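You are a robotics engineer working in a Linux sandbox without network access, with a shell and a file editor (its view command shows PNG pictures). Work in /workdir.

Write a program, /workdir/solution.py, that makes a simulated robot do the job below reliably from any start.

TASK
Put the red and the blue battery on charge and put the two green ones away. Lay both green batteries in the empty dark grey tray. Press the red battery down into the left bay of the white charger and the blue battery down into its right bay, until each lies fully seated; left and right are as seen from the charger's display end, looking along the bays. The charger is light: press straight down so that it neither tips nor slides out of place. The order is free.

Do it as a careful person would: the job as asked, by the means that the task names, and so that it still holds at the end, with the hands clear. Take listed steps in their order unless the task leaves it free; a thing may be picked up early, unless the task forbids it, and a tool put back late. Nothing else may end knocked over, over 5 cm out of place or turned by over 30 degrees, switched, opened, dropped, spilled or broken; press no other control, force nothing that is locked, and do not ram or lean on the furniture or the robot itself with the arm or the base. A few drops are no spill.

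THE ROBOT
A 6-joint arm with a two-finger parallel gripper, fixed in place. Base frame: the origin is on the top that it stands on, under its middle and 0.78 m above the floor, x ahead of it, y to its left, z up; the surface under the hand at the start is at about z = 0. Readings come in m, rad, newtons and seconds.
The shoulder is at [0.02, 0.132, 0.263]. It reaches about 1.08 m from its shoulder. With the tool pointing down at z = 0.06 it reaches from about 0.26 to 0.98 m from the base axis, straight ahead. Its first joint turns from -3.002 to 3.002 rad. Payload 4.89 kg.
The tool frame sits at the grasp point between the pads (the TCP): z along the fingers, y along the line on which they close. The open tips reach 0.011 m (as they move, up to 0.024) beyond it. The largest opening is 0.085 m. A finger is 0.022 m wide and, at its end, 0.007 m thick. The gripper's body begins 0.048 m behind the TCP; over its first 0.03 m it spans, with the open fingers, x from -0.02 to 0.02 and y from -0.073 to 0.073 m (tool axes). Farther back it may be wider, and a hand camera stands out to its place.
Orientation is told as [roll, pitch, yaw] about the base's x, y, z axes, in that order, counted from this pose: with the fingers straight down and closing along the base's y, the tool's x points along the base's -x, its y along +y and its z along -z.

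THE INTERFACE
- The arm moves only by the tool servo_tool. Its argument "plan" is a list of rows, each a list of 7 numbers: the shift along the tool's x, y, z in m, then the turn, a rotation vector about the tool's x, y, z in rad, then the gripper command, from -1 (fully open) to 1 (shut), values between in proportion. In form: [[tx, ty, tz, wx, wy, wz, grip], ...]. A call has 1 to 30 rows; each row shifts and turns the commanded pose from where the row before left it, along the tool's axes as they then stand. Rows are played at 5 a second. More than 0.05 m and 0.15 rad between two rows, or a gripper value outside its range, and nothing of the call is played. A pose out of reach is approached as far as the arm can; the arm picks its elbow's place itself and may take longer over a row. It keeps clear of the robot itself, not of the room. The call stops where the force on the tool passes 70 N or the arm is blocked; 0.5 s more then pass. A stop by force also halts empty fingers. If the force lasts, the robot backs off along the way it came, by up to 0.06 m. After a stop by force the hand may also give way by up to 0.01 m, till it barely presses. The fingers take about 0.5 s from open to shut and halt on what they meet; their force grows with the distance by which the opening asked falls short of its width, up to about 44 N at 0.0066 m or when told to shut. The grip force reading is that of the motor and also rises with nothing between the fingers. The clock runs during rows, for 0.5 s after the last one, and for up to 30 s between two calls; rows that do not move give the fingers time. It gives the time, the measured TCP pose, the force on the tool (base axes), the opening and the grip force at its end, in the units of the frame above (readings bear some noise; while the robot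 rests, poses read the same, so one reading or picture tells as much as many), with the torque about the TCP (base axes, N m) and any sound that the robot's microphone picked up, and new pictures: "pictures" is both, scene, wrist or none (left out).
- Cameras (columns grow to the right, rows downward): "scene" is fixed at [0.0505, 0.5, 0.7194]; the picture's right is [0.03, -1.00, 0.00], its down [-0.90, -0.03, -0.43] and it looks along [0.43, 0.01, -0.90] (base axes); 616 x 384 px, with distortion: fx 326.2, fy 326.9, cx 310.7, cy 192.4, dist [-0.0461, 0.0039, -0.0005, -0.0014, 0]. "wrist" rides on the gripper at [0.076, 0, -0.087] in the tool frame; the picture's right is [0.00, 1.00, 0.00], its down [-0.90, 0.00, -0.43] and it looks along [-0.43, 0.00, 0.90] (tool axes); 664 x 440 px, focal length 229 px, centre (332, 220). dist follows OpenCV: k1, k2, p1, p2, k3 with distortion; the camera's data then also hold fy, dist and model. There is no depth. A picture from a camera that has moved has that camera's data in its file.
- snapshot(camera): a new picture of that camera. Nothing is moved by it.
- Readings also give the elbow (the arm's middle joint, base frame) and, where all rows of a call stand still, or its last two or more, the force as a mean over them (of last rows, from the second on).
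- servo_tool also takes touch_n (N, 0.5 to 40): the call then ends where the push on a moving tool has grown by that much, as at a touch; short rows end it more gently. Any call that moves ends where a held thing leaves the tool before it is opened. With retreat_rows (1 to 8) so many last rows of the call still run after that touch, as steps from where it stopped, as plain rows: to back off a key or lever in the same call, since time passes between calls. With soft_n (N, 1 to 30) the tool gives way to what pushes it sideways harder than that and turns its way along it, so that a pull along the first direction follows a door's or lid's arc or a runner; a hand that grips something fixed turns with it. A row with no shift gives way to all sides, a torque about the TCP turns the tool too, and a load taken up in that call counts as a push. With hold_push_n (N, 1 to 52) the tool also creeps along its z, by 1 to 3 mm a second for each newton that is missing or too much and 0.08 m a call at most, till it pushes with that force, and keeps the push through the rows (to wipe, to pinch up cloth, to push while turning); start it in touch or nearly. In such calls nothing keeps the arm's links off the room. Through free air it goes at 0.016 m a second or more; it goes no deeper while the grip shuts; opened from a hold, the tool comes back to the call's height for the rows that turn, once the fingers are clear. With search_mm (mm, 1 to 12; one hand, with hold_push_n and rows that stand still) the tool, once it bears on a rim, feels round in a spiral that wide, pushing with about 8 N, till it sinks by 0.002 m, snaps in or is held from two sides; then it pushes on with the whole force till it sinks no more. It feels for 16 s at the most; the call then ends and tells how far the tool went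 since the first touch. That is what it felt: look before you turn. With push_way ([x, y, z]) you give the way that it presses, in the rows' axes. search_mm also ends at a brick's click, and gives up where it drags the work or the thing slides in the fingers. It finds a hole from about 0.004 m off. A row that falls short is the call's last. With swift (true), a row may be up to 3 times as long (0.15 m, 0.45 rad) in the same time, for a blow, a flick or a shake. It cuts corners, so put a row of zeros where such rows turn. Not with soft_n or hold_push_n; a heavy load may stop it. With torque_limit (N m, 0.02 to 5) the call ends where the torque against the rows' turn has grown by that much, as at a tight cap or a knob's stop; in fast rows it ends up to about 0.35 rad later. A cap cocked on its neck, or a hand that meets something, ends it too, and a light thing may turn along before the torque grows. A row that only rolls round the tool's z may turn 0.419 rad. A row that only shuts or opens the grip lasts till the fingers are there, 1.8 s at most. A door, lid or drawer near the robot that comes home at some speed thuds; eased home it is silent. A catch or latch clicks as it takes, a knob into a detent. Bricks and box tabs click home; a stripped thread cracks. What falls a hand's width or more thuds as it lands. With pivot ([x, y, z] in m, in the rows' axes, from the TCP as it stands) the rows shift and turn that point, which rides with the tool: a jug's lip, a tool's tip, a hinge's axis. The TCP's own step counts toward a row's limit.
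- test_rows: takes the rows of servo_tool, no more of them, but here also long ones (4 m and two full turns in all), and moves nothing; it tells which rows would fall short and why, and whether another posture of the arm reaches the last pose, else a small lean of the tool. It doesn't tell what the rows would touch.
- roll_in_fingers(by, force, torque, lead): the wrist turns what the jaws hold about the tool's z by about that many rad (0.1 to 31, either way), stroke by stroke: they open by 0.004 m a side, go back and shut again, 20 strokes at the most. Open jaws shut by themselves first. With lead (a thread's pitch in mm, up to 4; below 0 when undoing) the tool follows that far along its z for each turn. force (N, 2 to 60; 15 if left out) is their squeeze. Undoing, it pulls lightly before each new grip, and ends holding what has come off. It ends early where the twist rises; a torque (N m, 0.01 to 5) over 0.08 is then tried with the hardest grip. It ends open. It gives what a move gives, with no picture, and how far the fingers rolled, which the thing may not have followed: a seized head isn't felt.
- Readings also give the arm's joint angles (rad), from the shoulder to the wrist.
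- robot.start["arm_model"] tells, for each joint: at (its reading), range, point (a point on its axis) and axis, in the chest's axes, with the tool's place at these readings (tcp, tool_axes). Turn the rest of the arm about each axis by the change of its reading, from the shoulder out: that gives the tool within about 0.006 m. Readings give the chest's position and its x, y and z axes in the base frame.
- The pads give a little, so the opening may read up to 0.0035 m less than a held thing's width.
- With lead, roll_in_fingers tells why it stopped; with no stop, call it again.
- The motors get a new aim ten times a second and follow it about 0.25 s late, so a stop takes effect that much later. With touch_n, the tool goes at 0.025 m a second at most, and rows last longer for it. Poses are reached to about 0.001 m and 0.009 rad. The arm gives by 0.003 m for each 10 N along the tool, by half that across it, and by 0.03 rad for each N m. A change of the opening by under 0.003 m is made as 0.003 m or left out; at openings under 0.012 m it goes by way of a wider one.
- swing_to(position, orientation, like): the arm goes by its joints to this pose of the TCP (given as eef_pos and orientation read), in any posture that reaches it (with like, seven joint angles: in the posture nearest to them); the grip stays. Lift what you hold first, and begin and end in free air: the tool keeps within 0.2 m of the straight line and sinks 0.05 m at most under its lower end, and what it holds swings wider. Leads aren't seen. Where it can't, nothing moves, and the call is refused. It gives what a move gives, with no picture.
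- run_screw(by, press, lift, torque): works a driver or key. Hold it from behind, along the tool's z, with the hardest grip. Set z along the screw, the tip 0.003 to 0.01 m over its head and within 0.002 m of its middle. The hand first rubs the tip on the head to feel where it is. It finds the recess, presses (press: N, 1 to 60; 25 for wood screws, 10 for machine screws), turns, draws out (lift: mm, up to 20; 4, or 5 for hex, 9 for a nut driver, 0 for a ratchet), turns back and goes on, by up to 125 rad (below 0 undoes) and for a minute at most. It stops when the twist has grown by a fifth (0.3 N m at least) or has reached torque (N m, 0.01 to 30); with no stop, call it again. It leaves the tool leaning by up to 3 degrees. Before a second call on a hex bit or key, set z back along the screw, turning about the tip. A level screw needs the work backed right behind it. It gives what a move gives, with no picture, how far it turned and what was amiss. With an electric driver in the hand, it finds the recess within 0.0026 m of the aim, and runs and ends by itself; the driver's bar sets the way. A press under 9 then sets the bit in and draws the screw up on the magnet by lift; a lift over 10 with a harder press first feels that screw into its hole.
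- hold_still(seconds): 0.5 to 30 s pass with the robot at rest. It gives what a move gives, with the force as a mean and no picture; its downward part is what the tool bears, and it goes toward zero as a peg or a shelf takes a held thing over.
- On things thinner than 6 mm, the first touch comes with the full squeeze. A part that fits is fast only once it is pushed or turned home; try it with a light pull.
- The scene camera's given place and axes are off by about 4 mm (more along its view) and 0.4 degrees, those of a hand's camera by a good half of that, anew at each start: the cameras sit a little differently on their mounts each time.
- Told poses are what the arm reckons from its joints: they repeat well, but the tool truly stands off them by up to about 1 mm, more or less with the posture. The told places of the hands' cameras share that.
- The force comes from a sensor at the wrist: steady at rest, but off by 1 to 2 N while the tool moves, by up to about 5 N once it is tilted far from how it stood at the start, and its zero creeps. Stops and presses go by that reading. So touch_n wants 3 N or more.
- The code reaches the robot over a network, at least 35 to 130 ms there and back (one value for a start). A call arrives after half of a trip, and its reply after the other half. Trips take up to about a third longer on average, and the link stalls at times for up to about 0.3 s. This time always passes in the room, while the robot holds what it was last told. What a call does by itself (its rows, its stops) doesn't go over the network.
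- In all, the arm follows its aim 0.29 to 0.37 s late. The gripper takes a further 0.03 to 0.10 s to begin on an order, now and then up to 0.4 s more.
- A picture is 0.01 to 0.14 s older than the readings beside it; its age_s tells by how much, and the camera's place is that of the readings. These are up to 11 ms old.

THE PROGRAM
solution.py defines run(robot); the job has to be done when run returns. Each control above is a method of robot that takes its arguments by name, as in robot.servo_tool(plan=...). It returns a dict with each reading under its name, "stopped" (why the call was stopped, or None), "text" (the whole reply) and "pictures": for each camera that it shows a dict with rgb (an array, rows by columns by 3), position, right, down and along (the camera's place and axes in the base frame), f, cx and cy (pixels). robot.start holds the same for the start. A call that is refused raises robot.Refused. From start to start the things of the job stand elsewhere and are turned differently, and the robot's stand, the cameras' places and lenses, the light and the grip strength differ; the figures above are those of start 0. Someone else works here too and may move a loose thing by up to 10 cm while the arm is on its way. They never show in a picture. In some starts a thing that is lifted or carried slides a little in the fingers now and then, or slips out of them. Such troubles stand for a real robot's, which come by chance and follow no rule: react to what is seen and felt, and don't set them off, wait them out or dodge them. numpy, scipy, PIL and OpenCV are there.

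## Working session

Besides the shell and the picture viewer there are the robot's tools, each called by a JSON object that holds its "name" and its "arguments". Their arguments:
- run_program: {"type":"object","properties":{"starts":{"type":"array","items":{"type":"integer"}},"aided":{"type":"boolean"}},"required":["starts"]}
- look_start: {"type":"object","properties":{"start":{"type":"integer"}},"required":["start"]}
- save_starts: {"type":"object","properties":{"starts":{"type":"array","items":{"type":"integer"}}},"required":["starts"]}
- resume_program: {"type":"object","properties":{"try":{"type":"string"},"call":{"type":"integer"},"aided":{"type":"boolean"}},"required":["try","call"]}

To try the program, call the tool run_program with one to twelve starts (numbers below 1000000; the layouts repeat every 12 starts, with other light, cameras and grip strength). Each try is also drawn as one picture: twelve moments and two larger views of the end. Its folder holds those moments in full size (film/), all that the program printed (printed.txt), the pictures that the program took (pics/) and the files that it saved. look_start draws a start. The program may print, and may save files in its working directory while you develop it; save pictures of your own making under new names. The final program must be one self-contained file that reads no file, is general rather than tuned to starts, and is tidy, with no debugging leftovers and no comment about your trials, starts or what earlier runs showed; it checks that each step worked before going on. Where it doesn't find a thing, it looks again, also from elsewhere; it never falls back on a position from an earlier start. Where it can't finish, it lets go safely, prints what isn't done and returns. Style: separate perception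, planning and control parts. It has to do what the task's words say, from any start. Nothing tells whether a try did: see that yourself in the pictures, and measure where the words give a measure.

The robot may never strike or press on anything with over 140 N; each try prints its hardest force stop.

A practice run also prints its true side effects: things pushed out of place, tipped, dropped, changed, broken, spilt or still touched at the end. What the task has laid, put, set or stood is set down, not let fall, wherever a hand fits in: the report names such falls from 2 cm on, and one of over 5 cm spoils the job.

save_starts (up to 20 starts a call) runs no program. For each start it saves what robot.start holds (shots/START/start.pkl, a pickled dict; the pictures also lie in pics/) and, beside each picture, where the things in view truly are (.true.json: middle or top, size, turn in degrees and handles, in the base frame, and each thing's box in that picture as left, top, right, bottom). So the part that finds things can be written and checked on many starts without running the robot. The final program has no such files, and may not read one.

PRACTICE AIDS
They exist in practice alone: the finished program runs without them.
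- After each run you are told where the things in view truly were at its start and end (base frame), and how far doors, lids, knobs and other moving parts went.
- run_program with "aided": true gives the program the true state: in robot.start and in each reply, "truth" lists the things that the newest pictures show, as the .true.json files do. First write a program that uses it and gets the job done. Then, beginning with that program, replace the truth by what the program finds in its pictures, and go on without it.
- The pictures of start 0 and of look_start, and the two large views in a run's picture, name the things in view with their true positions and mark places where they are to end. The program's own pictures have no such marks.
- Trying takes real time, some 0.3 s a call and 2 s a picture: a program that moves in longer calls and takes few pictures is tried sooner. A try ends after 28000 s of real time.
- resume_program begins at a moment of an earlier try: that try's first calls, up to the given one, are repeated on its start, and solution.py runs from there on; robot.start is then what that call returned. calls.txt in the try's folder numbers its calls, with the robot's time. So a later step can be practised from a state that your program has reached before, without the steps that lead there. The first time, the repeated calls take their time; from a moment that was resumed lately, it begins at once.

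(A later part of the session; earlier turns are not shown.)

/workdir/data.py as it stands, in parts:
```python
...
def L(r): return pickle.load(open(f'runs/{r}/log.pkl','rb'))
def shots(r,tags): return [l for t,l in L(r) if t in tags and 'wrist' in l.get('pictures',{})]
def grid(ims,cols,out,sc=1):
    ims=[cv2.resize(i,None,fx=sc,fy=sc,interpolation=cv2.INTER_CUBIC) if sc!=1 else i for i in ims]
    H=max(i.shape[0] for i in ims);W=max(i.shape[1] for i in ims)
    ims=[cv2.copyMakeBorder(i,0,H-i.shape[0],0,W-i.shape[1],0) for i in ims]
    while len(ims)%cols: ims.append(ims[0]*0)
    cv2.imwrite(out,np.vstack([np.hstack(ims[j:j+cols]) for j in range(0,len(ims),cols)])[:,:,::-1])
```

View /workdir/v/a.png

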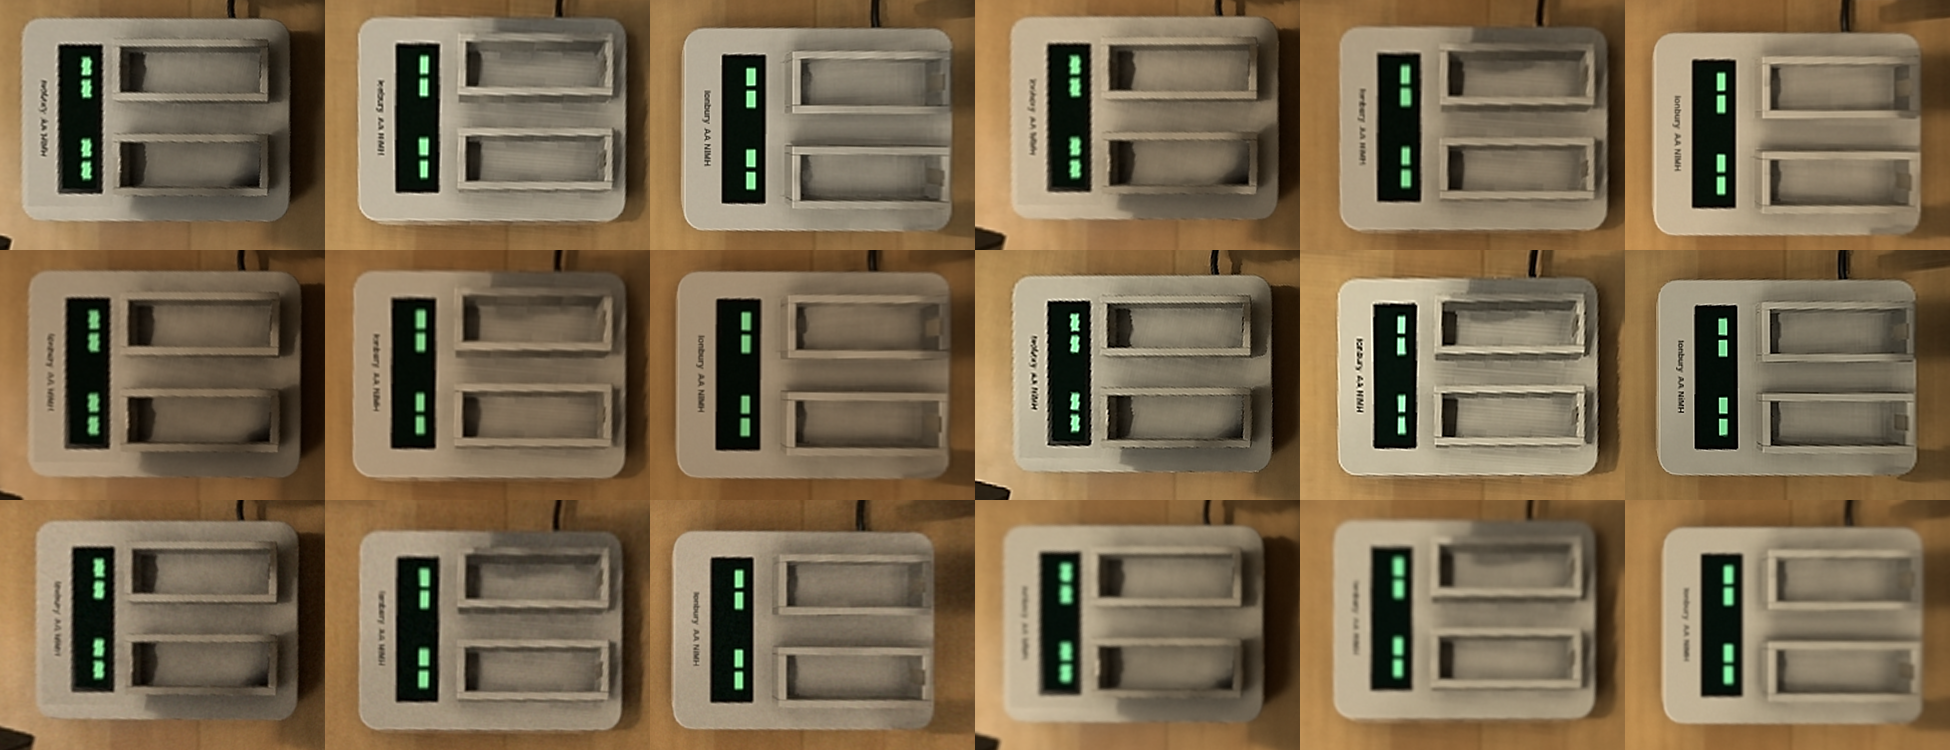

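```bash
cd /workdir && ls && cat base.py && cat collect.py && cat data.py && cat geo.py && cat view0.py
```

```text
base.py
collect.py
data.py
geo.py
mont.py
pics
runs
shots
solution.py
start0
v
view0.py
import pickle
import numpy as np
from scipy.spatial.transform import Rotation as Rot
DOWN = np.diag([-1.0, 1.0, -1.0])
Z=np.array([0,0,1.])
def down(yaw, lean=0.0):
    return Rot.from_euler('z', yaw).as_matrix() @ DOWN @ Rot.from_euler('y', lean).as_matrix()
def U(y): return np.array([np.cos(y),np.sin(y),0])
def gcmd(w): return float(np.clip(1 - 2 * w / 0.085, -1, 1))
class Arm:
    def __init__(s, robot):
        s.r = robot; s.last = robot.start; s.grip = -1.0; s.log=[('start',robot.start)]
        s.cp=s.p; s.cy=s.last['orientation'][2]; s.cl=0.0
    @property
    def p(s): return np.array(s.last['eef_pos'], float)
    def call(s, tag='', **kw):
        s.last = s.r.servo_tool(**kw)
        s.log.append((tag, s.last))
        l=s.last
        extra=[x for x in l['text'].split('\n')[8:] if not x.startswith(('chest','elbow','joints allow'))]
        print(tag, 't', l['time_s'], 'cmd',np.round(s.cp,4).tolist(), l['eef_pos'], l['orientation'], 'F', l['force'], 'op', l['opening'], l['gripper_force'], [e[:110] for e in extra])
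        return l
    def yawfor(s,p,opts):
        q=np.arctan2(p[1],p[0]-0.06)-np.arcsin(0.127/np.hypot(p[0]-0.06,p[1]))
        c=[y+k*2*np.pi for y in opts for k in(-2,-1,0,1,2)]
        c=[y for y in c if abs(y-q)<=np.pi]
        y=min(c,key=lambda y:abs(y-s.cy)+100*max(0,abs(y-q)-3.0))
        return float(np.clip(y,q-3.0,q+3.0))
    def go(s, p, yaw=None, pics='none', tag='', step=0.04, lean=0.0, settle=0, **kw):
        p=np.array(p,float); yaw=s.cy if yaw is None else yaw
        n=max(1,int(np.ceil(max(np.linalg.norm(p-s.cp)/step,np.hypot(yaw-s.cy,lean-s.cl)/0.14))))
        p0,y0,l0=s.cp,s.cy,s.cl
        rows=[]
        for k in range(n):
            R0=down(y0+(yaw-y0)*k/n,l0+(lean-l0)*k/n);R1=down(y0+(yaw-y0)*(k+1)/n,l0+(lean-l0)*(k+1)/n)
            rows.append([float(v) for v in (*(R0.T@(p-p0)/n),*Rot.from_matrix(R0.T@R1).as_rotvec(),s.grip)])
        rows+=[[0,0,0,0,0,0,s.grip]]*settle
        s.cp,s.cy,s.cl=p,yaw,lean
        while rows:
            l=s.call(tag,plan=rows[:30],pictures=pics if len(rows)<=30 else 'none',**kw); rows=rows[30:]
            if l['stopped']:
                d=p-p0; f=(s.p-p0)@d/max(d@d,1e-12)
                s.cp=p0+f*d; y=y0+(yaw-y0)*f
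                if abs(yaw-y0)>1e-3: s.cy=y+(l['orientation'][2]-y+np.pi)%(2*np.pi)-np.pi
                break
        return l
    def setgrip(s, g, pics='none', n=1, tag='grip'):
        s.grip = g
        return s.call(tag, plan=[[0,0,0,0,0,0,g]]*n, pictures=pics)
    def save(s):
        pickle.dump(s.log, open('log.pkl', 'wb'))
def show(a,names=('aa battery','rechargeable battery')):
    print('     ',' | '.join('%s %s %s %s'%(t['name'][:2],t['centre'],t['yaw'],t.get('tilt')) for t in a.last.get('truth',[]) if t['name'] in names and 'centre' in t))
import pickle
import numpy as np
from scipy.spatial.transform import Rotation as Rot
DOWN = np.diag([-1.0, 1.0, -1.0])
Z=np.array([0,0,1.])
def down(yaw, lean=0.0):
    return Rot.from_euler('z', yaw).as_matrix() @ DOWN @ Rot.from_euler('y', lean).as_matrix()
def U(y): return np.array([np.cos(y),np.sin(y),0])
def gcmd(w): return float(np.clip(1 - 2 * w / 0.085, -1, 1))
class Arm:
    def __init__(s, robot):
        s.r = robot; s.last = robot.start; s.grip = -1.0; s.log=[('start',robot.start)]
        s.cp=s.p; s.cy=s.last['orientation'][2]; s.cl=0.0
    @property
    def p(s): return np.array(s.last['eef_pos'], float)
    def call(s, tag='', **kw):
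        s.last = s.r.servo_tool(**kw)
        s.log.append((tag, s.last))
        l=s.last
        extra=[x for x in l['text'].split('\n')[8:] if not x.startswith(('chest','elbow','joints allow'))]
        print(tag, 't', l['time_s'], 'cmd',np.round(s.cp,4).tolist(), l['eef_pos'], l['orientation'], 'F', l['force'], 'op', l['opening'], l['gripper_force'], [e[:110] for e in extra])
        return l
    def yawfor(s,p,opts):
        q=np.arctan2(p[1],p[0]-0.06)-np.arcsin(0.127/np.hypot(p[0]-0.06,p[1]))
        c=[y+k*2*np.pi for y in opts for k in(-2,-1,0,1,2)]
        c=[y for y in c if abs(y-q)<=np.pi]
        y=min(c,key=lambda y:abs(y-s.cy)+100*max(0,abs(y-q)-3.0))
        return float(np.clip(y,q-3.0,q+3.0))
    def go(s, p, yaw=None, pics='none', tag='', step=0.04, lean=0.0, settle=0, **kw):
        p=np.array(p,float); yaw=s.cy if yaw is None else yaw
        n=max(1,int(np.ceil(max(np.linalg.norm(p-s.cp)/step,np.hypot(yaw-s.cy,lean-s.cl)/0.14))))
        p0,y0,l0=s.cp,s.cy,s.cl
        rows=[]
        for k in range(n):
            R0=down(y0+(yaw-y0)*k/n,l0+(lean-l0)*k/n);R1=down(y0+(yaw-y0)*(k+1)/n,l0+(lean-l0)*(k+1)/n)
            rows.append([float(v) for v in (*(R0.T@(p-p0)/n),*Rot.from_matrix(R0.T@R1).as_rotvec(),s.grip)])
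        rows+=[[0,0,0,0,0,0,s.grip]]*settle
        s.cp,s.cy,s.cl=p,yaw,lean
        while rows:
            l=s.call(tag,plan=rows[:30],pictures=pics if len(rows)<=30 else 'none',**kw); rows=rows[30:]
            if l['stopped']:
                d=p-p0; f=(s.p-p0)@d/max(d@d,1e-12)
                s.cp=p0+f*d; y=y0+(yaw-y0)*f
                if abs(yaw-y0)>1e-3: s.cy=y+(l['orientation'][2]-y+np.pi)%(2*np.pi)-np.pi
                break
        return l
    def setgrip(s, g, pics='none', n=1, tag='grip'):
        s.grip = g
        return s.call(tag, plan=[[0,0,0,0,0,0,g]]*n, pictures=pics)
    def save(s):
        pickle.dump(s.log, open('log.pkl', 'wb'))
def show(a,names=('aa battery','rechargeable battery')):
    print('     ',' | '.join('%s %s %s %s'%(t['name'][:2],t['centre'],t['yaw'],t.get('tilt')) for t in a.last.get('truth',[]) if t['name'] in names and 'centre' in t))
def run(robot):
    a = Arm(robot)
    try: job(a,robot)
    finally: a.save()
def job(a,robot):
    T = robot.start['truth']
    def P(t): return np.array(t.get('centre',t.get('top')))*[1,1,0]
    def fresh(t):
        c=[x for x in a.last.get('truth',[]) if x['name']==t['name'] and ('top' in x)==('top' in t)]
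        if not c: return t
        n=min(c,key=lambda x:np.linalg.norm(P(x)-P(t)))
        if np.linalg.norm(P(n)-P(t))>0.003: print('MOVED',t,n)
        return n
    def axis(t): return np.radians(t['yaw']+(180 if t['name']=='aa battery' else 90))
    bays = [[t for t in T if t['name']==n+' charger bay'][0] for n in ('left','right')]
    bats = [t for t in T if t['name']=='aa battery']
    greens = [t for t in T if t['name']=='rechargeable battery']
    tray=[t for t in T if t['name']=='battery tray'][0]
    mid=np.mean([P(t) for t in bats+greens+[tray,bays[0]]],0)
    yaw = np.radians(bays[0]['yaw']+90); u=U(yaw)
    a.go(mid+0.2*Z,0,'both','over')
    a.go(mid+0.2*Z,2.1,'wrist','over')
    c=(P(bays[0])+P(bays[1]))/2-0.02*u
    for dy,h in((2.9,0.07),(1.5,0.09),(0,0.06)):
        a.go(c+0.02*U(yaw+dy)+h*Z,yaw+dy,'wrist','cal',settle=1)
    def pick(b,both):
        c=P(b)
        a.grip=-1
        a.go(a.cp*[1,1,0]+0.08*Z)
        a.go(c+0.09*Z,None,'both','look',settle=1); b=fresh(b); c=P(b)
        by=a.yawfor(c,[axis(b)]+([axis(b)+np.pi] if both else []))
        a.go(c+0.06*Z+0.02*U(by),by,'wrist','look2',settle=1); b=fresh(b); c=P(b)
        a.grip=gcmd(0.028)
        a.go(c+0.05*Z,step=0.01)
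        a.go(c+0.027*Z,None,'wrist','down',step=0.004,touch_n=5)
        a.setgrip(1,'wrist',tag='grasp'); show(a)
        a.go(c+0.068*Z,step=0.015,tag='lift')
    for bay,b in zip(bays,bats):
        pick(b,False)
        g=P(bay)
        a.go(g-0.06*u+0.068*Z,yaw,step=0.025,tag='carry')
        a.go(g+0.066*Z,yaw,'wrist','hover',step=0.015,settle=1); show(a); bay=fresh(bay); g=P(bay)
        if a.last['opening']<0.005: print('LOST'); continue
        h=min([t for t in a.last['truth'] if t['name']=='aa battery'],key=lambda x:np.linalg.norm(P(x)-g))
        off=P(h)-a.p*[1,1,0]; print('offset',off)
        if np.linalg.norm(off)>0.001: g=g-off
        a.go(g+0.058*Z,yaw,'wrist','hover2',step=0.003); show(a)
        a.go(g+0.046*Z,yaw,'wrist','touch',step=0.001,touch_n=4); show(a)
        a.setgrip(gcmd(0.02))
        g=P(bay)
        a.go(g+0.068*Z,step=0.01)
        a.setgrip(-1,'wrist',tag='laid'); show(a)
    for k,b in enumerate(greens):
        a.go(a.cp*[1,1,0]+0.08*Z)
        a.go(P(tray)+0.09*Z,None,'wrist','tray',settle=1); tray=fresh(tray)
        pick(b,True)
        ty=np.radians(tray['yaw'])
        g=P(tray)+U(ty)*(0.018 if k else -0.018)
        a.go(g+0.06*Z,a.yawfor(g,[ty+np.pi/2,ty-np.pi/2]),'wrist','trayhover',step=0.025,settle=1); show(a)
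        if a.last['opening']<0.005: print('LOST'); continue
        tray=fresh(tray); g=P(tray)+U(ty)*(0.018 if k else -0.018)
        a.go(g+0.05*Z)
        a.go(g+0.024*Z,step=0.002,touch_n=4,tag='set')
        a.setgrip(gcmd(0.022))
        a.go(g+0.07*Z,step=0.02); a.grip=-1
    a.go(P(tray)+0.09*Z,None,'wrist','tray',settle=1)
    a.go(mid+0.2*Z,None,'both','end'); show(a)
import pickle,numpy as np,cv2,functools
@functools.lru_cache(None)
def L(r): return pickle.load(open(f'runs/{r}/log.pkl','rb'))
def shots(r,tags): return [l for t,l in L(r) if t in tags and 'wrist' in l.get('pictures',{})]
def grid(ims,cols,out,sc=1):
    ims=[cv2.resize(i,None,fx=sc,fy=sc,interpolation=cv2.INTER_CUBIC) if sc!=1 else i for i in ims]
    H=max(i.shape[0] for i in ims);W=max(i.shape[1] for i in ims)
    ims=[cv2.copyMakeBorder(i,0,H-i.shape[0],0,W-i.shape[1],0) for i in ims]
    while len(ims)%cols: ims.append(ims[0]*0)
    cv2.imwrite(out,np.vstack([np.hstack(ims[j:j+cols]) for j in range(0,len(ims),cols)])[:,:,::-1])
import pickle,numpy as np,cv2
def ray(c,uv):
    K=np.array([[c['f'],0,c['cx']],[0,c.get('fy',c['f']),c['cy']],[0,0,1.]])
    n=cv2.undistortPoints(np.array(uv,float).reshape(-1,1,2),K,np.array(c.get('dist',np.zeros(5)),float)).reshape(-1,2)
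    return n[:,:1]*c['right']+n[:,1:]*c['down']+c['along']
def S(i): return pickle.load(open(f'shots/{i}/start.pkl','rb'))
if __name__=='__main__':
    c7=S(7)['pictures']['scene']; c0=S(0)['pictures']['scene']
    r7=ray(c7,[(474,251),(374,178)]); r0=ray(c0,[(300,4)])
    A=np.array([r7[0][[0,2]],-r0[0][[0,2]]]).T
    t=np.linalg.solve(A,(c0['position']-c7['position'])[[0,2]]); print(t, r7, r0)
    c11=S(11)['pictures']['scene']; r=ray(c11,[((1830-924)/1.5,(1358-1152)/1.5),((1625-924)/1.5,(1722-1152)/1.5)])
    for rr in r:
        A=np.array([r7[0][[0,2]],-rr[[0,2]]]).T
        t=np.linalg.solve(A,(c11['position']-c7['position'])[[0,2]]); print(c7['position']+t[0]*r7[0],c11['position']+t[1]*rr)
import numpy as np,cv2
from scipy.spatial.transform import Rotation
from data import *
def proj(c,P):
    q=(P-c['position'])@np.array([c['right'],c['down'],c['along']]).T
    return q[...,:2]/q[...,2:]*c['f']+[c['cx'],c['cy']]
ims=[]
for i in (0,3,5,8,9,10):
  for l in shots(f'005_start{i}',['cal']):
    c=l['pictures']['wrist']; t=[t for t in l['truth'] if t['name']=='battery charger'][0]
    y=np.radians(t['yaw']+90); u=np.array([np.cos(y),np.sin(y),0]); v=np.array([-u[1],u[0],0])
    a,b=np.meshgrid(np.arange(-.065,.065,.0004),np.arange(-.05,.05,.0004))
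    P=np.array(t['centre'])*[1,1,0]+a[...,None]*u-b[...,None]*v+[0,0,.02]
    ims.append(cv2.remap(c['rgb'],proj(c,P).astype('f4'),None,cv2.INTER_CUBIC))
grid(ims,6,'v/a.png')
```

```bash
cd /workdir && ls runs && ls runs/005_start0 && ls runs/005_start0/pics | head -50 && cat runs/005_start0/calls.txt | head -30 && cat shots/0/pics/*wrist.true.json | head -80; nproc; python3 -c "import cv2, scipy, numpy; print(cv2.__version__, scipy.__version__, numpy.__version__)"
```

```text
002_start0
003_start0
004_start8
005_start0
005_start1
005_start10
005_start11
005_start2
005_start3
005_start4
005_start5
005_start6
005_start7
005_start8
005_start9
calls.txt
film
film.png
log.pkl
pics
printed.txt
solution.py
000_scene.json
000_scene.png
000_wrist.json
000_wrist.png
001_scene.json
001_scene.png
001_wrist.json
001_wrist.png
002_wrist.json
002_wrist.png
003_wrist.json
003_wrist.png
005_wrist.json
005_wrist.png
006_wrist.json
006_wrist.png
009_scene.json
009_scene.png
009_wrist.json
009_wrist.png
010_wrist.json
010_wrist.png
012_wrist.json
012_wrist.png
013_wrist.json
013_wrist.png
017_wrist.json
017_wrist.png
018_wrist.json
018_wrist.png
020_wrist.json
020_wrist.png
024_wrist.json
024_wrist.png
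026_scene.json
026_scene.png
026_wrist.json
026_wrist.png
027_wrist.json
027_wrist.png
030_wrist.json
030_wrist.png
031_wrist.json
031_wrist.png
035_wrist.json
035_wrist.png
036_wrist.json
036_wrist.png
037_wrist.json
037_wrist.png
1 3.6 s servo_tool
2 7.3 s servo_tool
3 9.4 s servo_tool
4 12.4 s servo_tool
5 15.5 s servo_tool
6 16.4 s servo_tool
7 18.1 s servo_tool
8 19.6 s servo_tool
9 20.9 s servo_tool
10 22.8 s servo_tool
11 24.1 s servo_tool
12 25.4 s servo_tool
13 26.9 s servo_tool
14 28.8 s servo_tool
15 30.1 s servo_tool
16 33.0 s servo_tool
17 34.7 s servo_tool
18 35.8 s servo_tool
19 37.1 s servo_tool
20 38.0 s servo_tool
21 39.9 s servo_tool
22 44.5 s servo_tool
23 46.4 s servo_tool
24 48.3 s servo_tool
25 49.4 s servo_tool
26 50.7 s servo_tool
27 55.0 s servo_tool
28 56.9 s servo_tool
29 58.2 s servo_tool
30 60.8 s servo_tool
{"time_s": 0.0, "things": [{"name": "rechargeable battery", "centre": [-0.001, 0.833, 0.007], "size": [0.014, 0.05, 0.014], "yaw": -30.0, "tilt": 0, "foot_top_z": [0.0, 0.014]}, {"name": "battery tray", "top": [0.185, 0.85, 0.003], "size": [0.09, 0.066], "yaw": -90.0}, {"name": "rechargeable battery", "centre": [0.018, 0.667, 0.007], "size": [0.014, 0.05, 0.014], "yaw": -105.0, "tilt": 0, "foot_top_z": [0.0, 0.014]}, {"name": "aa battery", "centre": [0.143, 0.729, 0.007], "size": [0.05, 0.014, 0.015], "yaw": 160.0, "tilt": 0, "foot_top_z": [0.0, 0.015]}, {"name": "left charger bay", "top": [0.286, 0.748, 0.02], "size": [0.018, 0.053], "yaw": -90.0}, {"name": "aa battery", "centre": [0.166, 0.629, 0.007], "size": [0.05, 0.014, 0.015], "yaw": -40.0, "tilt": 0, "foot_top_z": [0.0, 0.015]}, {"name": "right charger bay", "top": [0.286, 0.712, 0.02], "size": [0.018, 0.053], "yaw": -90.0}, {"name": "copy key", "centre": [0.35, 0.193, 0.036], "handles":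 [[0.35, 0.193, 0.038]], "moves": "slides", "axis": [0.0, 0.0, -1.0], "now": -0.0, "shut_open": [0.0, 0.002], "box": [299, 201, 321, 217]}, {"name": "back-up dock", "centre": [0.375, 0.215, 0.017], "size": [0.115, 0.09, 0.034], "yaw": -101.0, "tilt": 0, "foot_top_z": [0.0, 0.034], "box": [280, 179, 379, 261]}, {"name": "test key", "centre": [0.201, 0.19, 0.043], "handles": [[0.201, 0.19, 0.045]], "moves": "slides", "axis": [0.0, 0.0, -1.0], "now": -0.0, "shut_open": [0.0, 0.002], "box": [283, 48, 315, 78]}, {"name": "cable tester", "centre": [0.222, 0.195, 0.02], "size": [0.135, 0.092, 0.04], "yaw": -77.0, "tilt": 0, "foot_top_z": [0.0, 0.04], "box": [225, 13, 380, 152]}, {"name": "cassette lid", "centre": [0.255, 0.38, 0.052], "handles": [[0.223, 0.38, 0.056]], "moves": "turns", "axis": [0.0, 1.0, 0.0], "pivot": [0.292, 0.38, 0.054], "now": 0.0, "shut_open": [0.0, 95.0], "box": [425, 85, 567, 165]}, {"name": "tape forward key", "centre": [0.169, 0.335, 0.053], "handles": [[0.169, 0.335, 0.055]], "moves": "slides", "axis": [0.0, 0.0, -1.0], "now": -0.0, "shut_open": [0.0, 0.003], "box": [450, 0, 490, 38]}, {"name": "cassette recorder", "centre": [0.27, 0.38, 0.025], "size": [0.144, 0.25, 0.05], "yaw": -90.0, "tilt": 0, "foot_top_z": [0.0, 0.05], "box": [393, 0, 613, 247]}, {"name": "dock lead", "centre": [0.466, 0.197, 0.007], "corners": [[0.514, 0.186, 0.008], [0.418, 0.207, 0.014], [0.418, 0.207, 0.014], [0.514, 0.186, 0.008]], "top_z": 0.015, "box": [309, 255, 324, 294]}, {"name": "tape stop key", "centre": [0.169, 0.365, 0.053], "handles": [[0.169, 0.365, 0.055]], "moves": "slides", "axis": [0.0, 0.0, -1.0], "now": -0.0, "shut_open": [0.0, 0.003], "box": [484, 0, 527, 38]}]}2
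4.12.0 1.16.1 2.3.5
```

```bash
cd /workdir && python3 -c "
from data import *
ims=[l['pictures']['wrist']['rgb'] for l in shots('005_start0',['start','over','cal','look','look2','down','grasp','hover','hover2','touch','laid'])][:14]
grid(ims[:12],3,'v/a.png')
l=L('005_start0')[3][1]; print(l['text']); print({k:v for k,v in l['pictures']['wrist'].items() if k!='rgb'})
"
```

```text
time_s: 9.4
eef_pos: [0.2454, 0.7346, 0.07]
orientation: [0.004, 0.0, 2.897]
force: [0.2, -0.3, 0.6]
torque: [0.06, 0.05, 0.0]
opening: 0.0852
gripper_force: 0.1
joint angles: [1.147, 0.871, 0.0, 1.309, 2.176, 1.571, -1.751]
elbow: [0.1878, 0.2989, 0.5371]
joints allow a turn about the tool's z of: [4.712, -1.222]
chest position: [0.0, 0.0001, 0.263]
chest axes: [[1.0, -0.0001, 0.0], [0.0001, 1.0, 0.0], [0.0, 0.0, 1.0]]
{'position': array([0.3183, 0.7163, 0.1566]), 'right': array([-2.421e-01, -9.703e-01,  4.000e-04]), 'down': array([-0.8755,  0.2186,  0.431 ]), 'along': array([-0.4183,  0.1039, -0.9024]), 'f': 228.7, 'cx': 332.0, 'cy': 220.0, 'age_s': 0.027}
```

View /workdir/v/a.png

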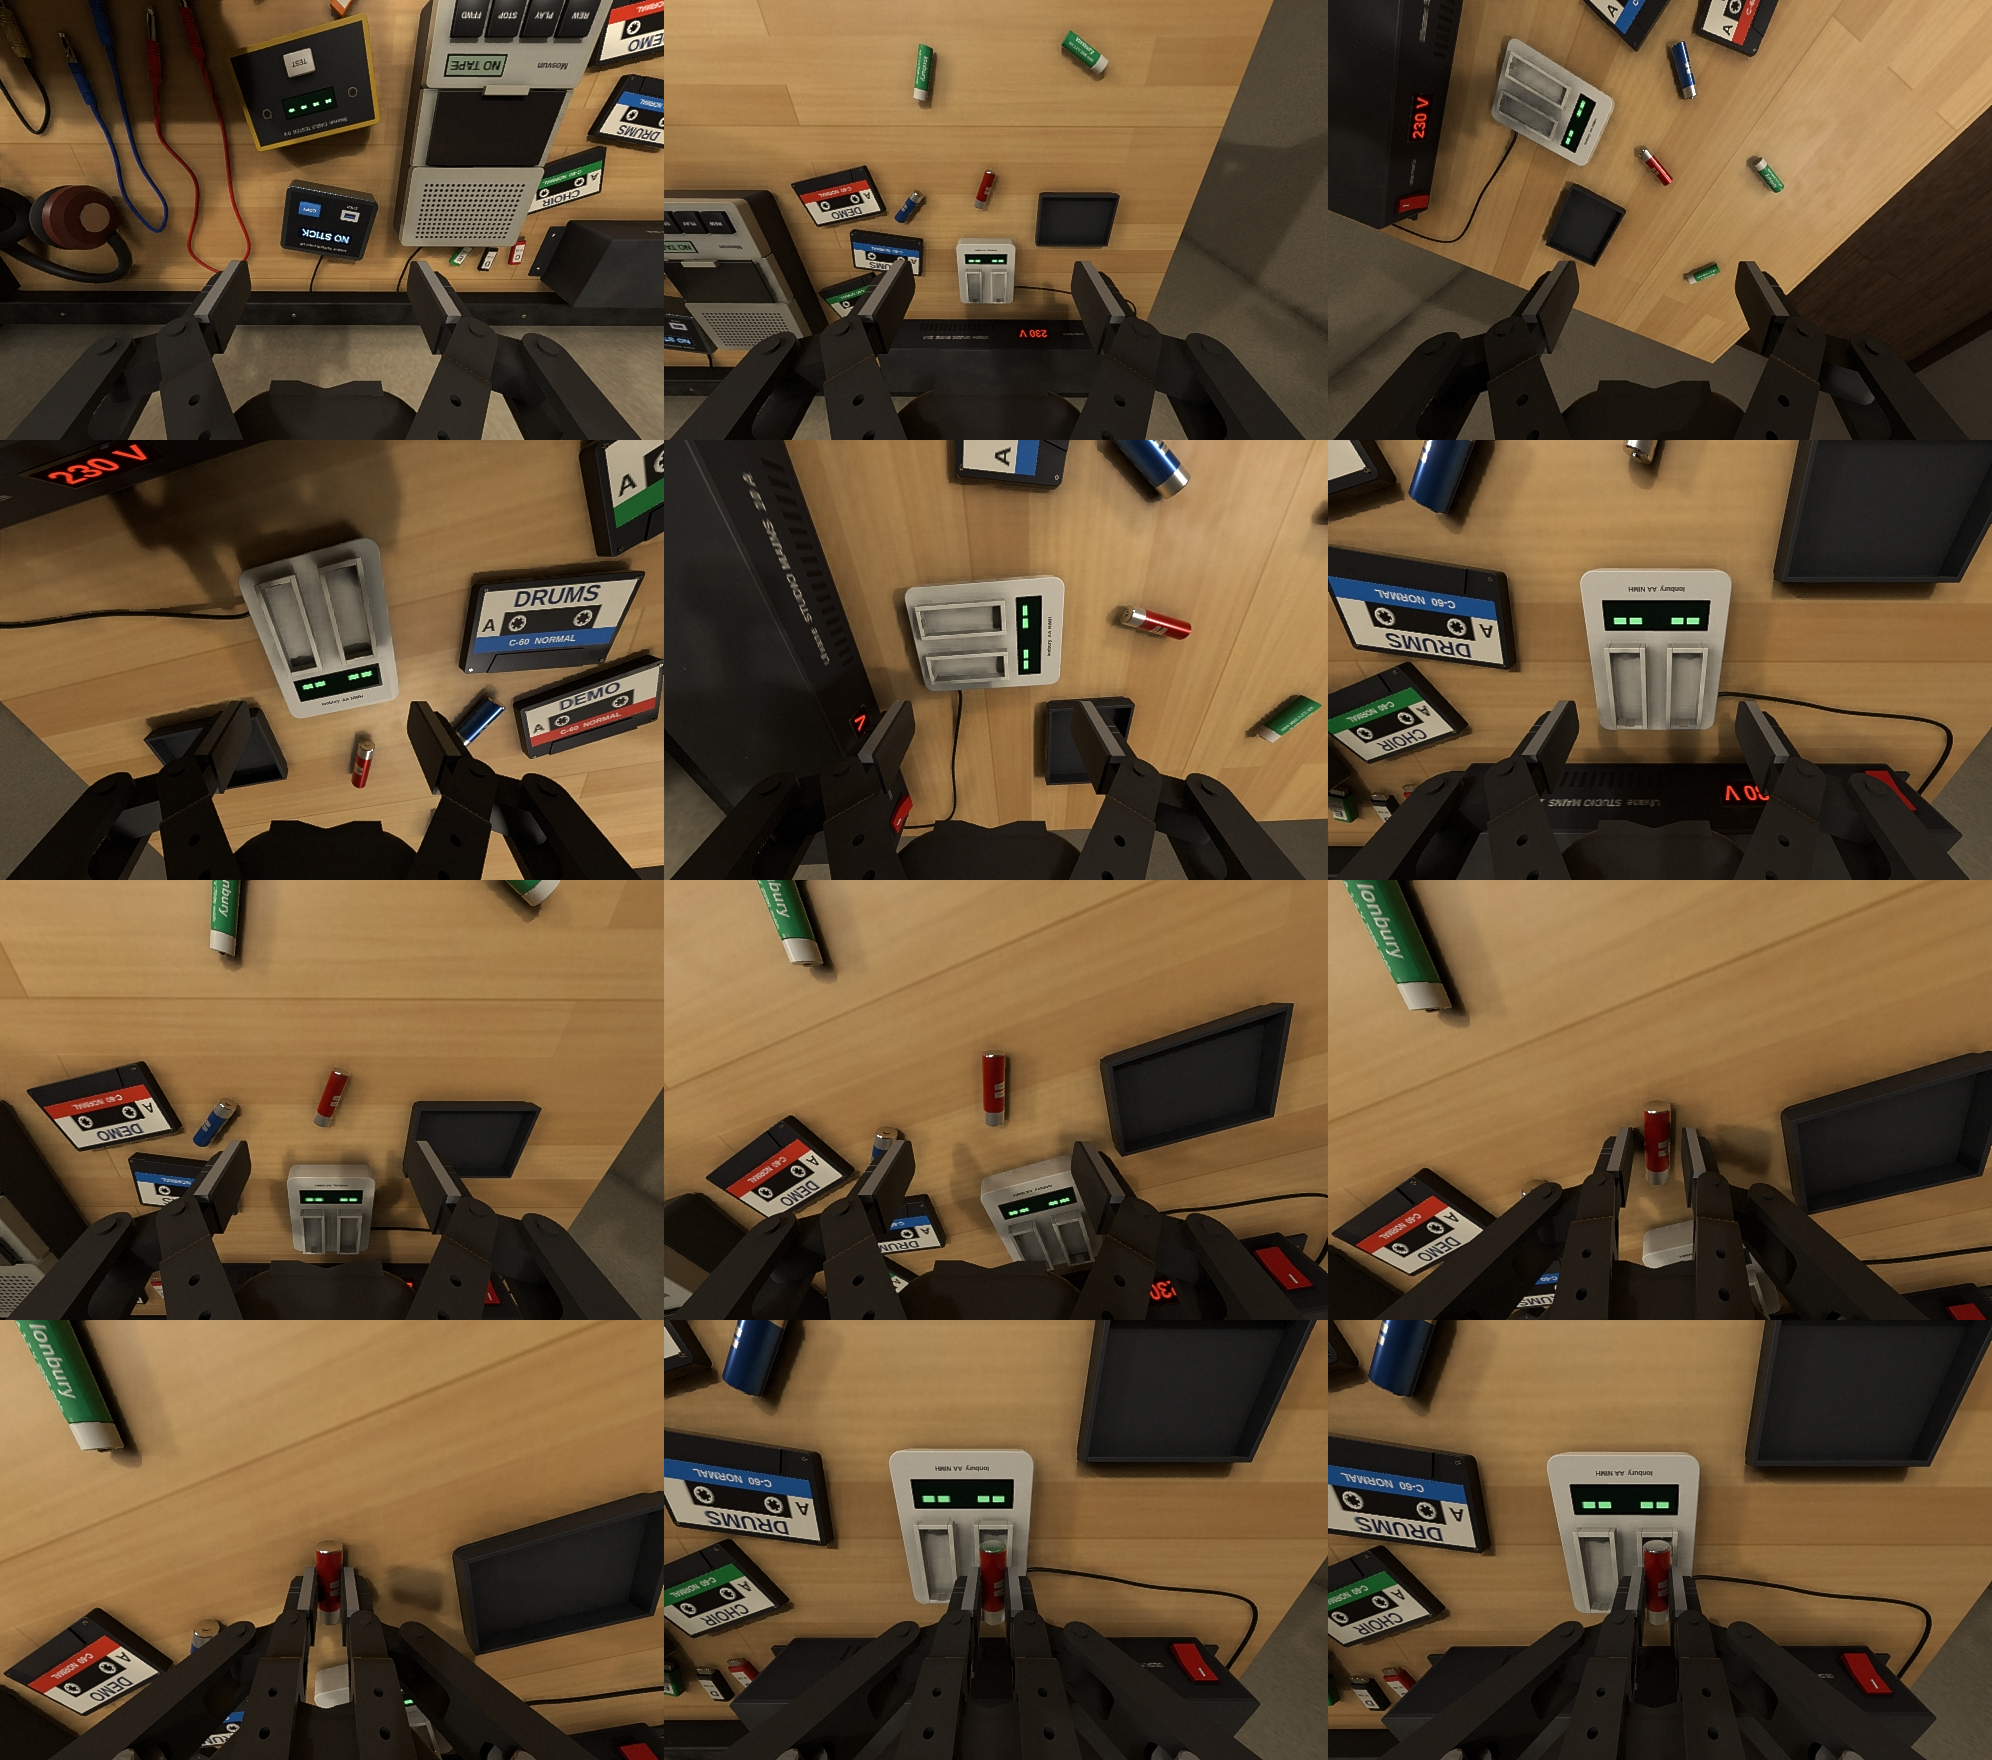

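```bash
mkdir -p /workdir/src && cd /workdir && cat > ba.py <<'EOF'
import numpy as np,cv2,pickle
from scipy.spatial.transform import Rotation as Rot
from scipy.optimize import least_squares
from data import *
class View:
    def __init__(s,pic,m=np.zeros(6)):
        s.pic=pic; A=np.array([pic['right'],pic['down'],pic['along']]).T
        s.pos=pic['position']+A@m[:3]; s.A=A@Rot.from_rotvec(m[3:]).as_matrix()
    def project(s,P):
        q=(P-s.pos)@s.A; return q[...,:2]/q[...,2:]*s.pic['f']+[s.pic['cx'],s.pic['cy']]
    def sample(s,P,interp=cv2.INTER_LINEAR):
        return cv2.remap(s.pic['rgb'].astype('f4'),s.project(P).astype('f4'),None,interp)
def W(pose,L):
    c,s=np.cos(pose[2]),np.sin(pose[2]); L=np.asarray(L,float)
    return L@np.array([[c,s,0],[-s,c,0],[0,0,1]])+[pose[0],pose[1],0]
def leds(v,pose):
    out=[]
    for sg in(-1,1):
        c=np.array([-.027,.016*sg,.0205])
        for it,(hu,hv) in enumerate(((.009,.014),(.005,.011),(.004,.0105))):
            a,b=np.meshgrid(np.linspace(-hu,hu,41),np.linspace(-hv,hv,106))
            L=c+np.stack([a,b,0*a],-1); I=v.sample(W(pose,L))
            w=np.clip(I[...,1]-np.maximum(I[...,0],I[...,2])-30,0,None) if it<2 else np.clip(I[...,1]-50,0,None)
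            if w.sum()<100: return None
            c=(L*w[...,None]).sum((0,1))/w.sum()
        for s2 in(-1,1):
            ww=w*((L[...,1]-c[1])*s2>0); out.append(v.project(W(pose,(L*ww[...,None]).sum((0,1))/ww.sum())))
    return np.array(out)
def truthpose(l):
    t=[t for t in l['truth'] if t['name']=='battery charger'][0]; return np.array([*t['centre'][:2],np.radians(t['yaw']+90)])
if __name__=='__main__':
    D=[]
    for i in range(12):
        obs=[]
        for t,l in L(f'005_start{i}'):
            if t in('cal','hover','hover2','laid') and l.get('pictures'):
                p=truthpose(l); uv=leds(View(l['pictures']['wrist']),p)
                if uv is not None: obs.append((t,l,p,uv))
        obs=[o for o in obs if np.abs(o[2]-obs[0][2]).max()<1e-4]
        D.append(obs)
    def model(g): return np.array([[g[0],y,g[1]] for y in(-g[2]+g[4],-g[3]+g[4],g[3]+g[4],g[2]+g[4])])
    def res(x,show=False):
        g=x[:5]; r=[]
        for i,obs in enumerate(D):
            y=x[5+9*i:14+9*i]; m=y[:6]; dp=y[6:]
            e=[View(l['pictures']['wrist'],m).project(W(p+dp,model(g)))-uv for t,l,p,uv in obs]
            r+=[np.ravel(e)/.15,m/([.003]*3+[.005]*3),dp/[.0007,.0007,.005]]
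            if show: print(i,np.round(m*1e3,1),np.round(dp*1e3,1),' '.join('%s %.2f'%(o[0][:1],np.sqrt((k**2).mean())) for o,k in zip(obs,e)))
        return np.concatenate(r)
    x=np.r_[-.027,.0205,.02,.012,0,np.zeros(9*12)]
    s=least_squares(res,x,x_scale=1e-3,loss='soft_l1'); print(s.x[:5]*1e3); res(s.x,True)
    pickle.dump({i:(s.x[5+9*i:11+9*i],D[i][0][2]+s.x[11+9*i:14+9*i]) for i in range(12)},open('v/ba.pkl','wb'))
EOF
time python3 ba.py
```

```text
[-27.29405067  21.55068349  20.69302524  11.83710149   0.30238622]
0 [ 0.5 -1.4 -2.9  6.   8.8 -3.4] [-0.5 -0.2  2. ] c 0.07 c 0.10 c 0.35 h 0.18 h 0.10 l 0.22 h 0.20 h 0.28
1 [-0.9  0.5 -1.3 -8.2  0.9 -8. ] [-0.8  0.6  5.6] c 0.05 c 0.07 c 0.09 h 0.24 h 0.08 l 0.25 h 0.26 h 0.16 l 0.17
2 [-1.2  0.6  2.1 10.   3.5 -0. ] [0.2 0.5 0.1] c 0.10 c 0.10 c 0.20 h 0.18 h 0.23 l 0.20 h 0.23 h 0.27 l 0.06
3 [ 4.2  0.8 -0.8 -1.4 -5.8  4.3] [ 0.7 -0.8 -5.4] c 0.06 c 0.09 c 0.14 h 0.05 h 0.10 l 0.30 h 0.06 h 0.09 l 0.05
4 [-0.2  1.  -5.9  6.3  1.8  3.9] [ 0.9  0.5 -0.1] c 0.04 c 0.10 c 0.09 h 0.12 h 0.23 l 0.08 h 0.07
5 [ 0.5  0.8  1.5  5.3 -1.4 -4.1] [ 0.6  0.3 -1.2] c 0.06 c 0.11 c 0.26 h 0.32 h 0.07 l 0.14 h 0.19 h 0.13 l 0.39
6 [-2.2 -1.8 -2.6 -7.6  2.4 -0.1] [-1.1  0.3  0.9] c 0.10 c 0.10 c 0.18 h 0.10 h 0.38 l 0.22 h 0.07 h 0.20 l 0.17
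7 [ 1.1  0.6 -0.3 -1.3  4.8  2.2] [ 0.2 -0.6  1.7] c 0.04 c 0.07 c 0.08 h 0.27 h 0.21 l 0.12 h 0.18 h 0.04 l 0.14
8 [ 0.5  1.8 -5.8  4.2  1.8  7.1] [ 1.1  0.1 -3.5] c 0.10 c 0.19 c 0.19 h 0.19 h 0.03 l 0.14 h 0.24 h 0.11 l 0.10
9 [ 1.5  2.  -3.7 -3.1  6.7 -2.6] [-0.5  1.  -0. ] c 0.05 c 0.10 c 0.06 h 0.12 h 0.06
10 [-0.2 -0.9 -7.   4.2  1.7  5.4] [ 0.1 -0.3 -9.1] c 0.04 c 0.07 c 0.11 h 0.21 h 0.29
11 [ -0.1  -1.    3.  -10.6  -5.5  18.6] [ 0.2 -0.7 -9.2] c 0.03 c 0.07 c 0.14 h 0.07 h 0.11
real	0m9.215s
user	0m12.959s
sys	0m0.271s
```

```bash
cd /workdir && cat > view1.py <<'EOF'
from ba import *
B=pickle.load(open('v/ba.pkl','rb'))
ims=[]
a,b=np.meshgrid(np.arange(-.06,.06,.0002),np.arange(-.046,.046,.0002))
for z in(.028,.0205):
  for k in range(3):
    acc=[]
    for i in range(12):
        l=shots(f'005_start{i}',['cal'])[k]; v=View(l['pictures']['wrist'],B[i][0])
        acc.append(v.sample(W(B[i][1],np.stack([a,-b,0*a+z],-1)),cv2.INTER_CUBIC))
    im=np.clip(np.mean(acc,0)*1.3,0,255).astype('u1')
    for u in np.arange(-.05,.06,.01): x=int(round((u+.06)/.0002)); im[:12,x]=(255,0,0)
    if z>.025:
        for u in(-.0105,.0425): x=int(round((u+.06)/.0002)); im[::6,x]=(255,0,0)
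        for u in(-.027,-.009,.009,.027): x=int(round((u+.046)/.0002)); im[x,::6]=(255,0,0)
    ims.append(im)
grid(ims,3,'v/a.png')
EOF
python3 view1.py
```

```text
(no output)
```

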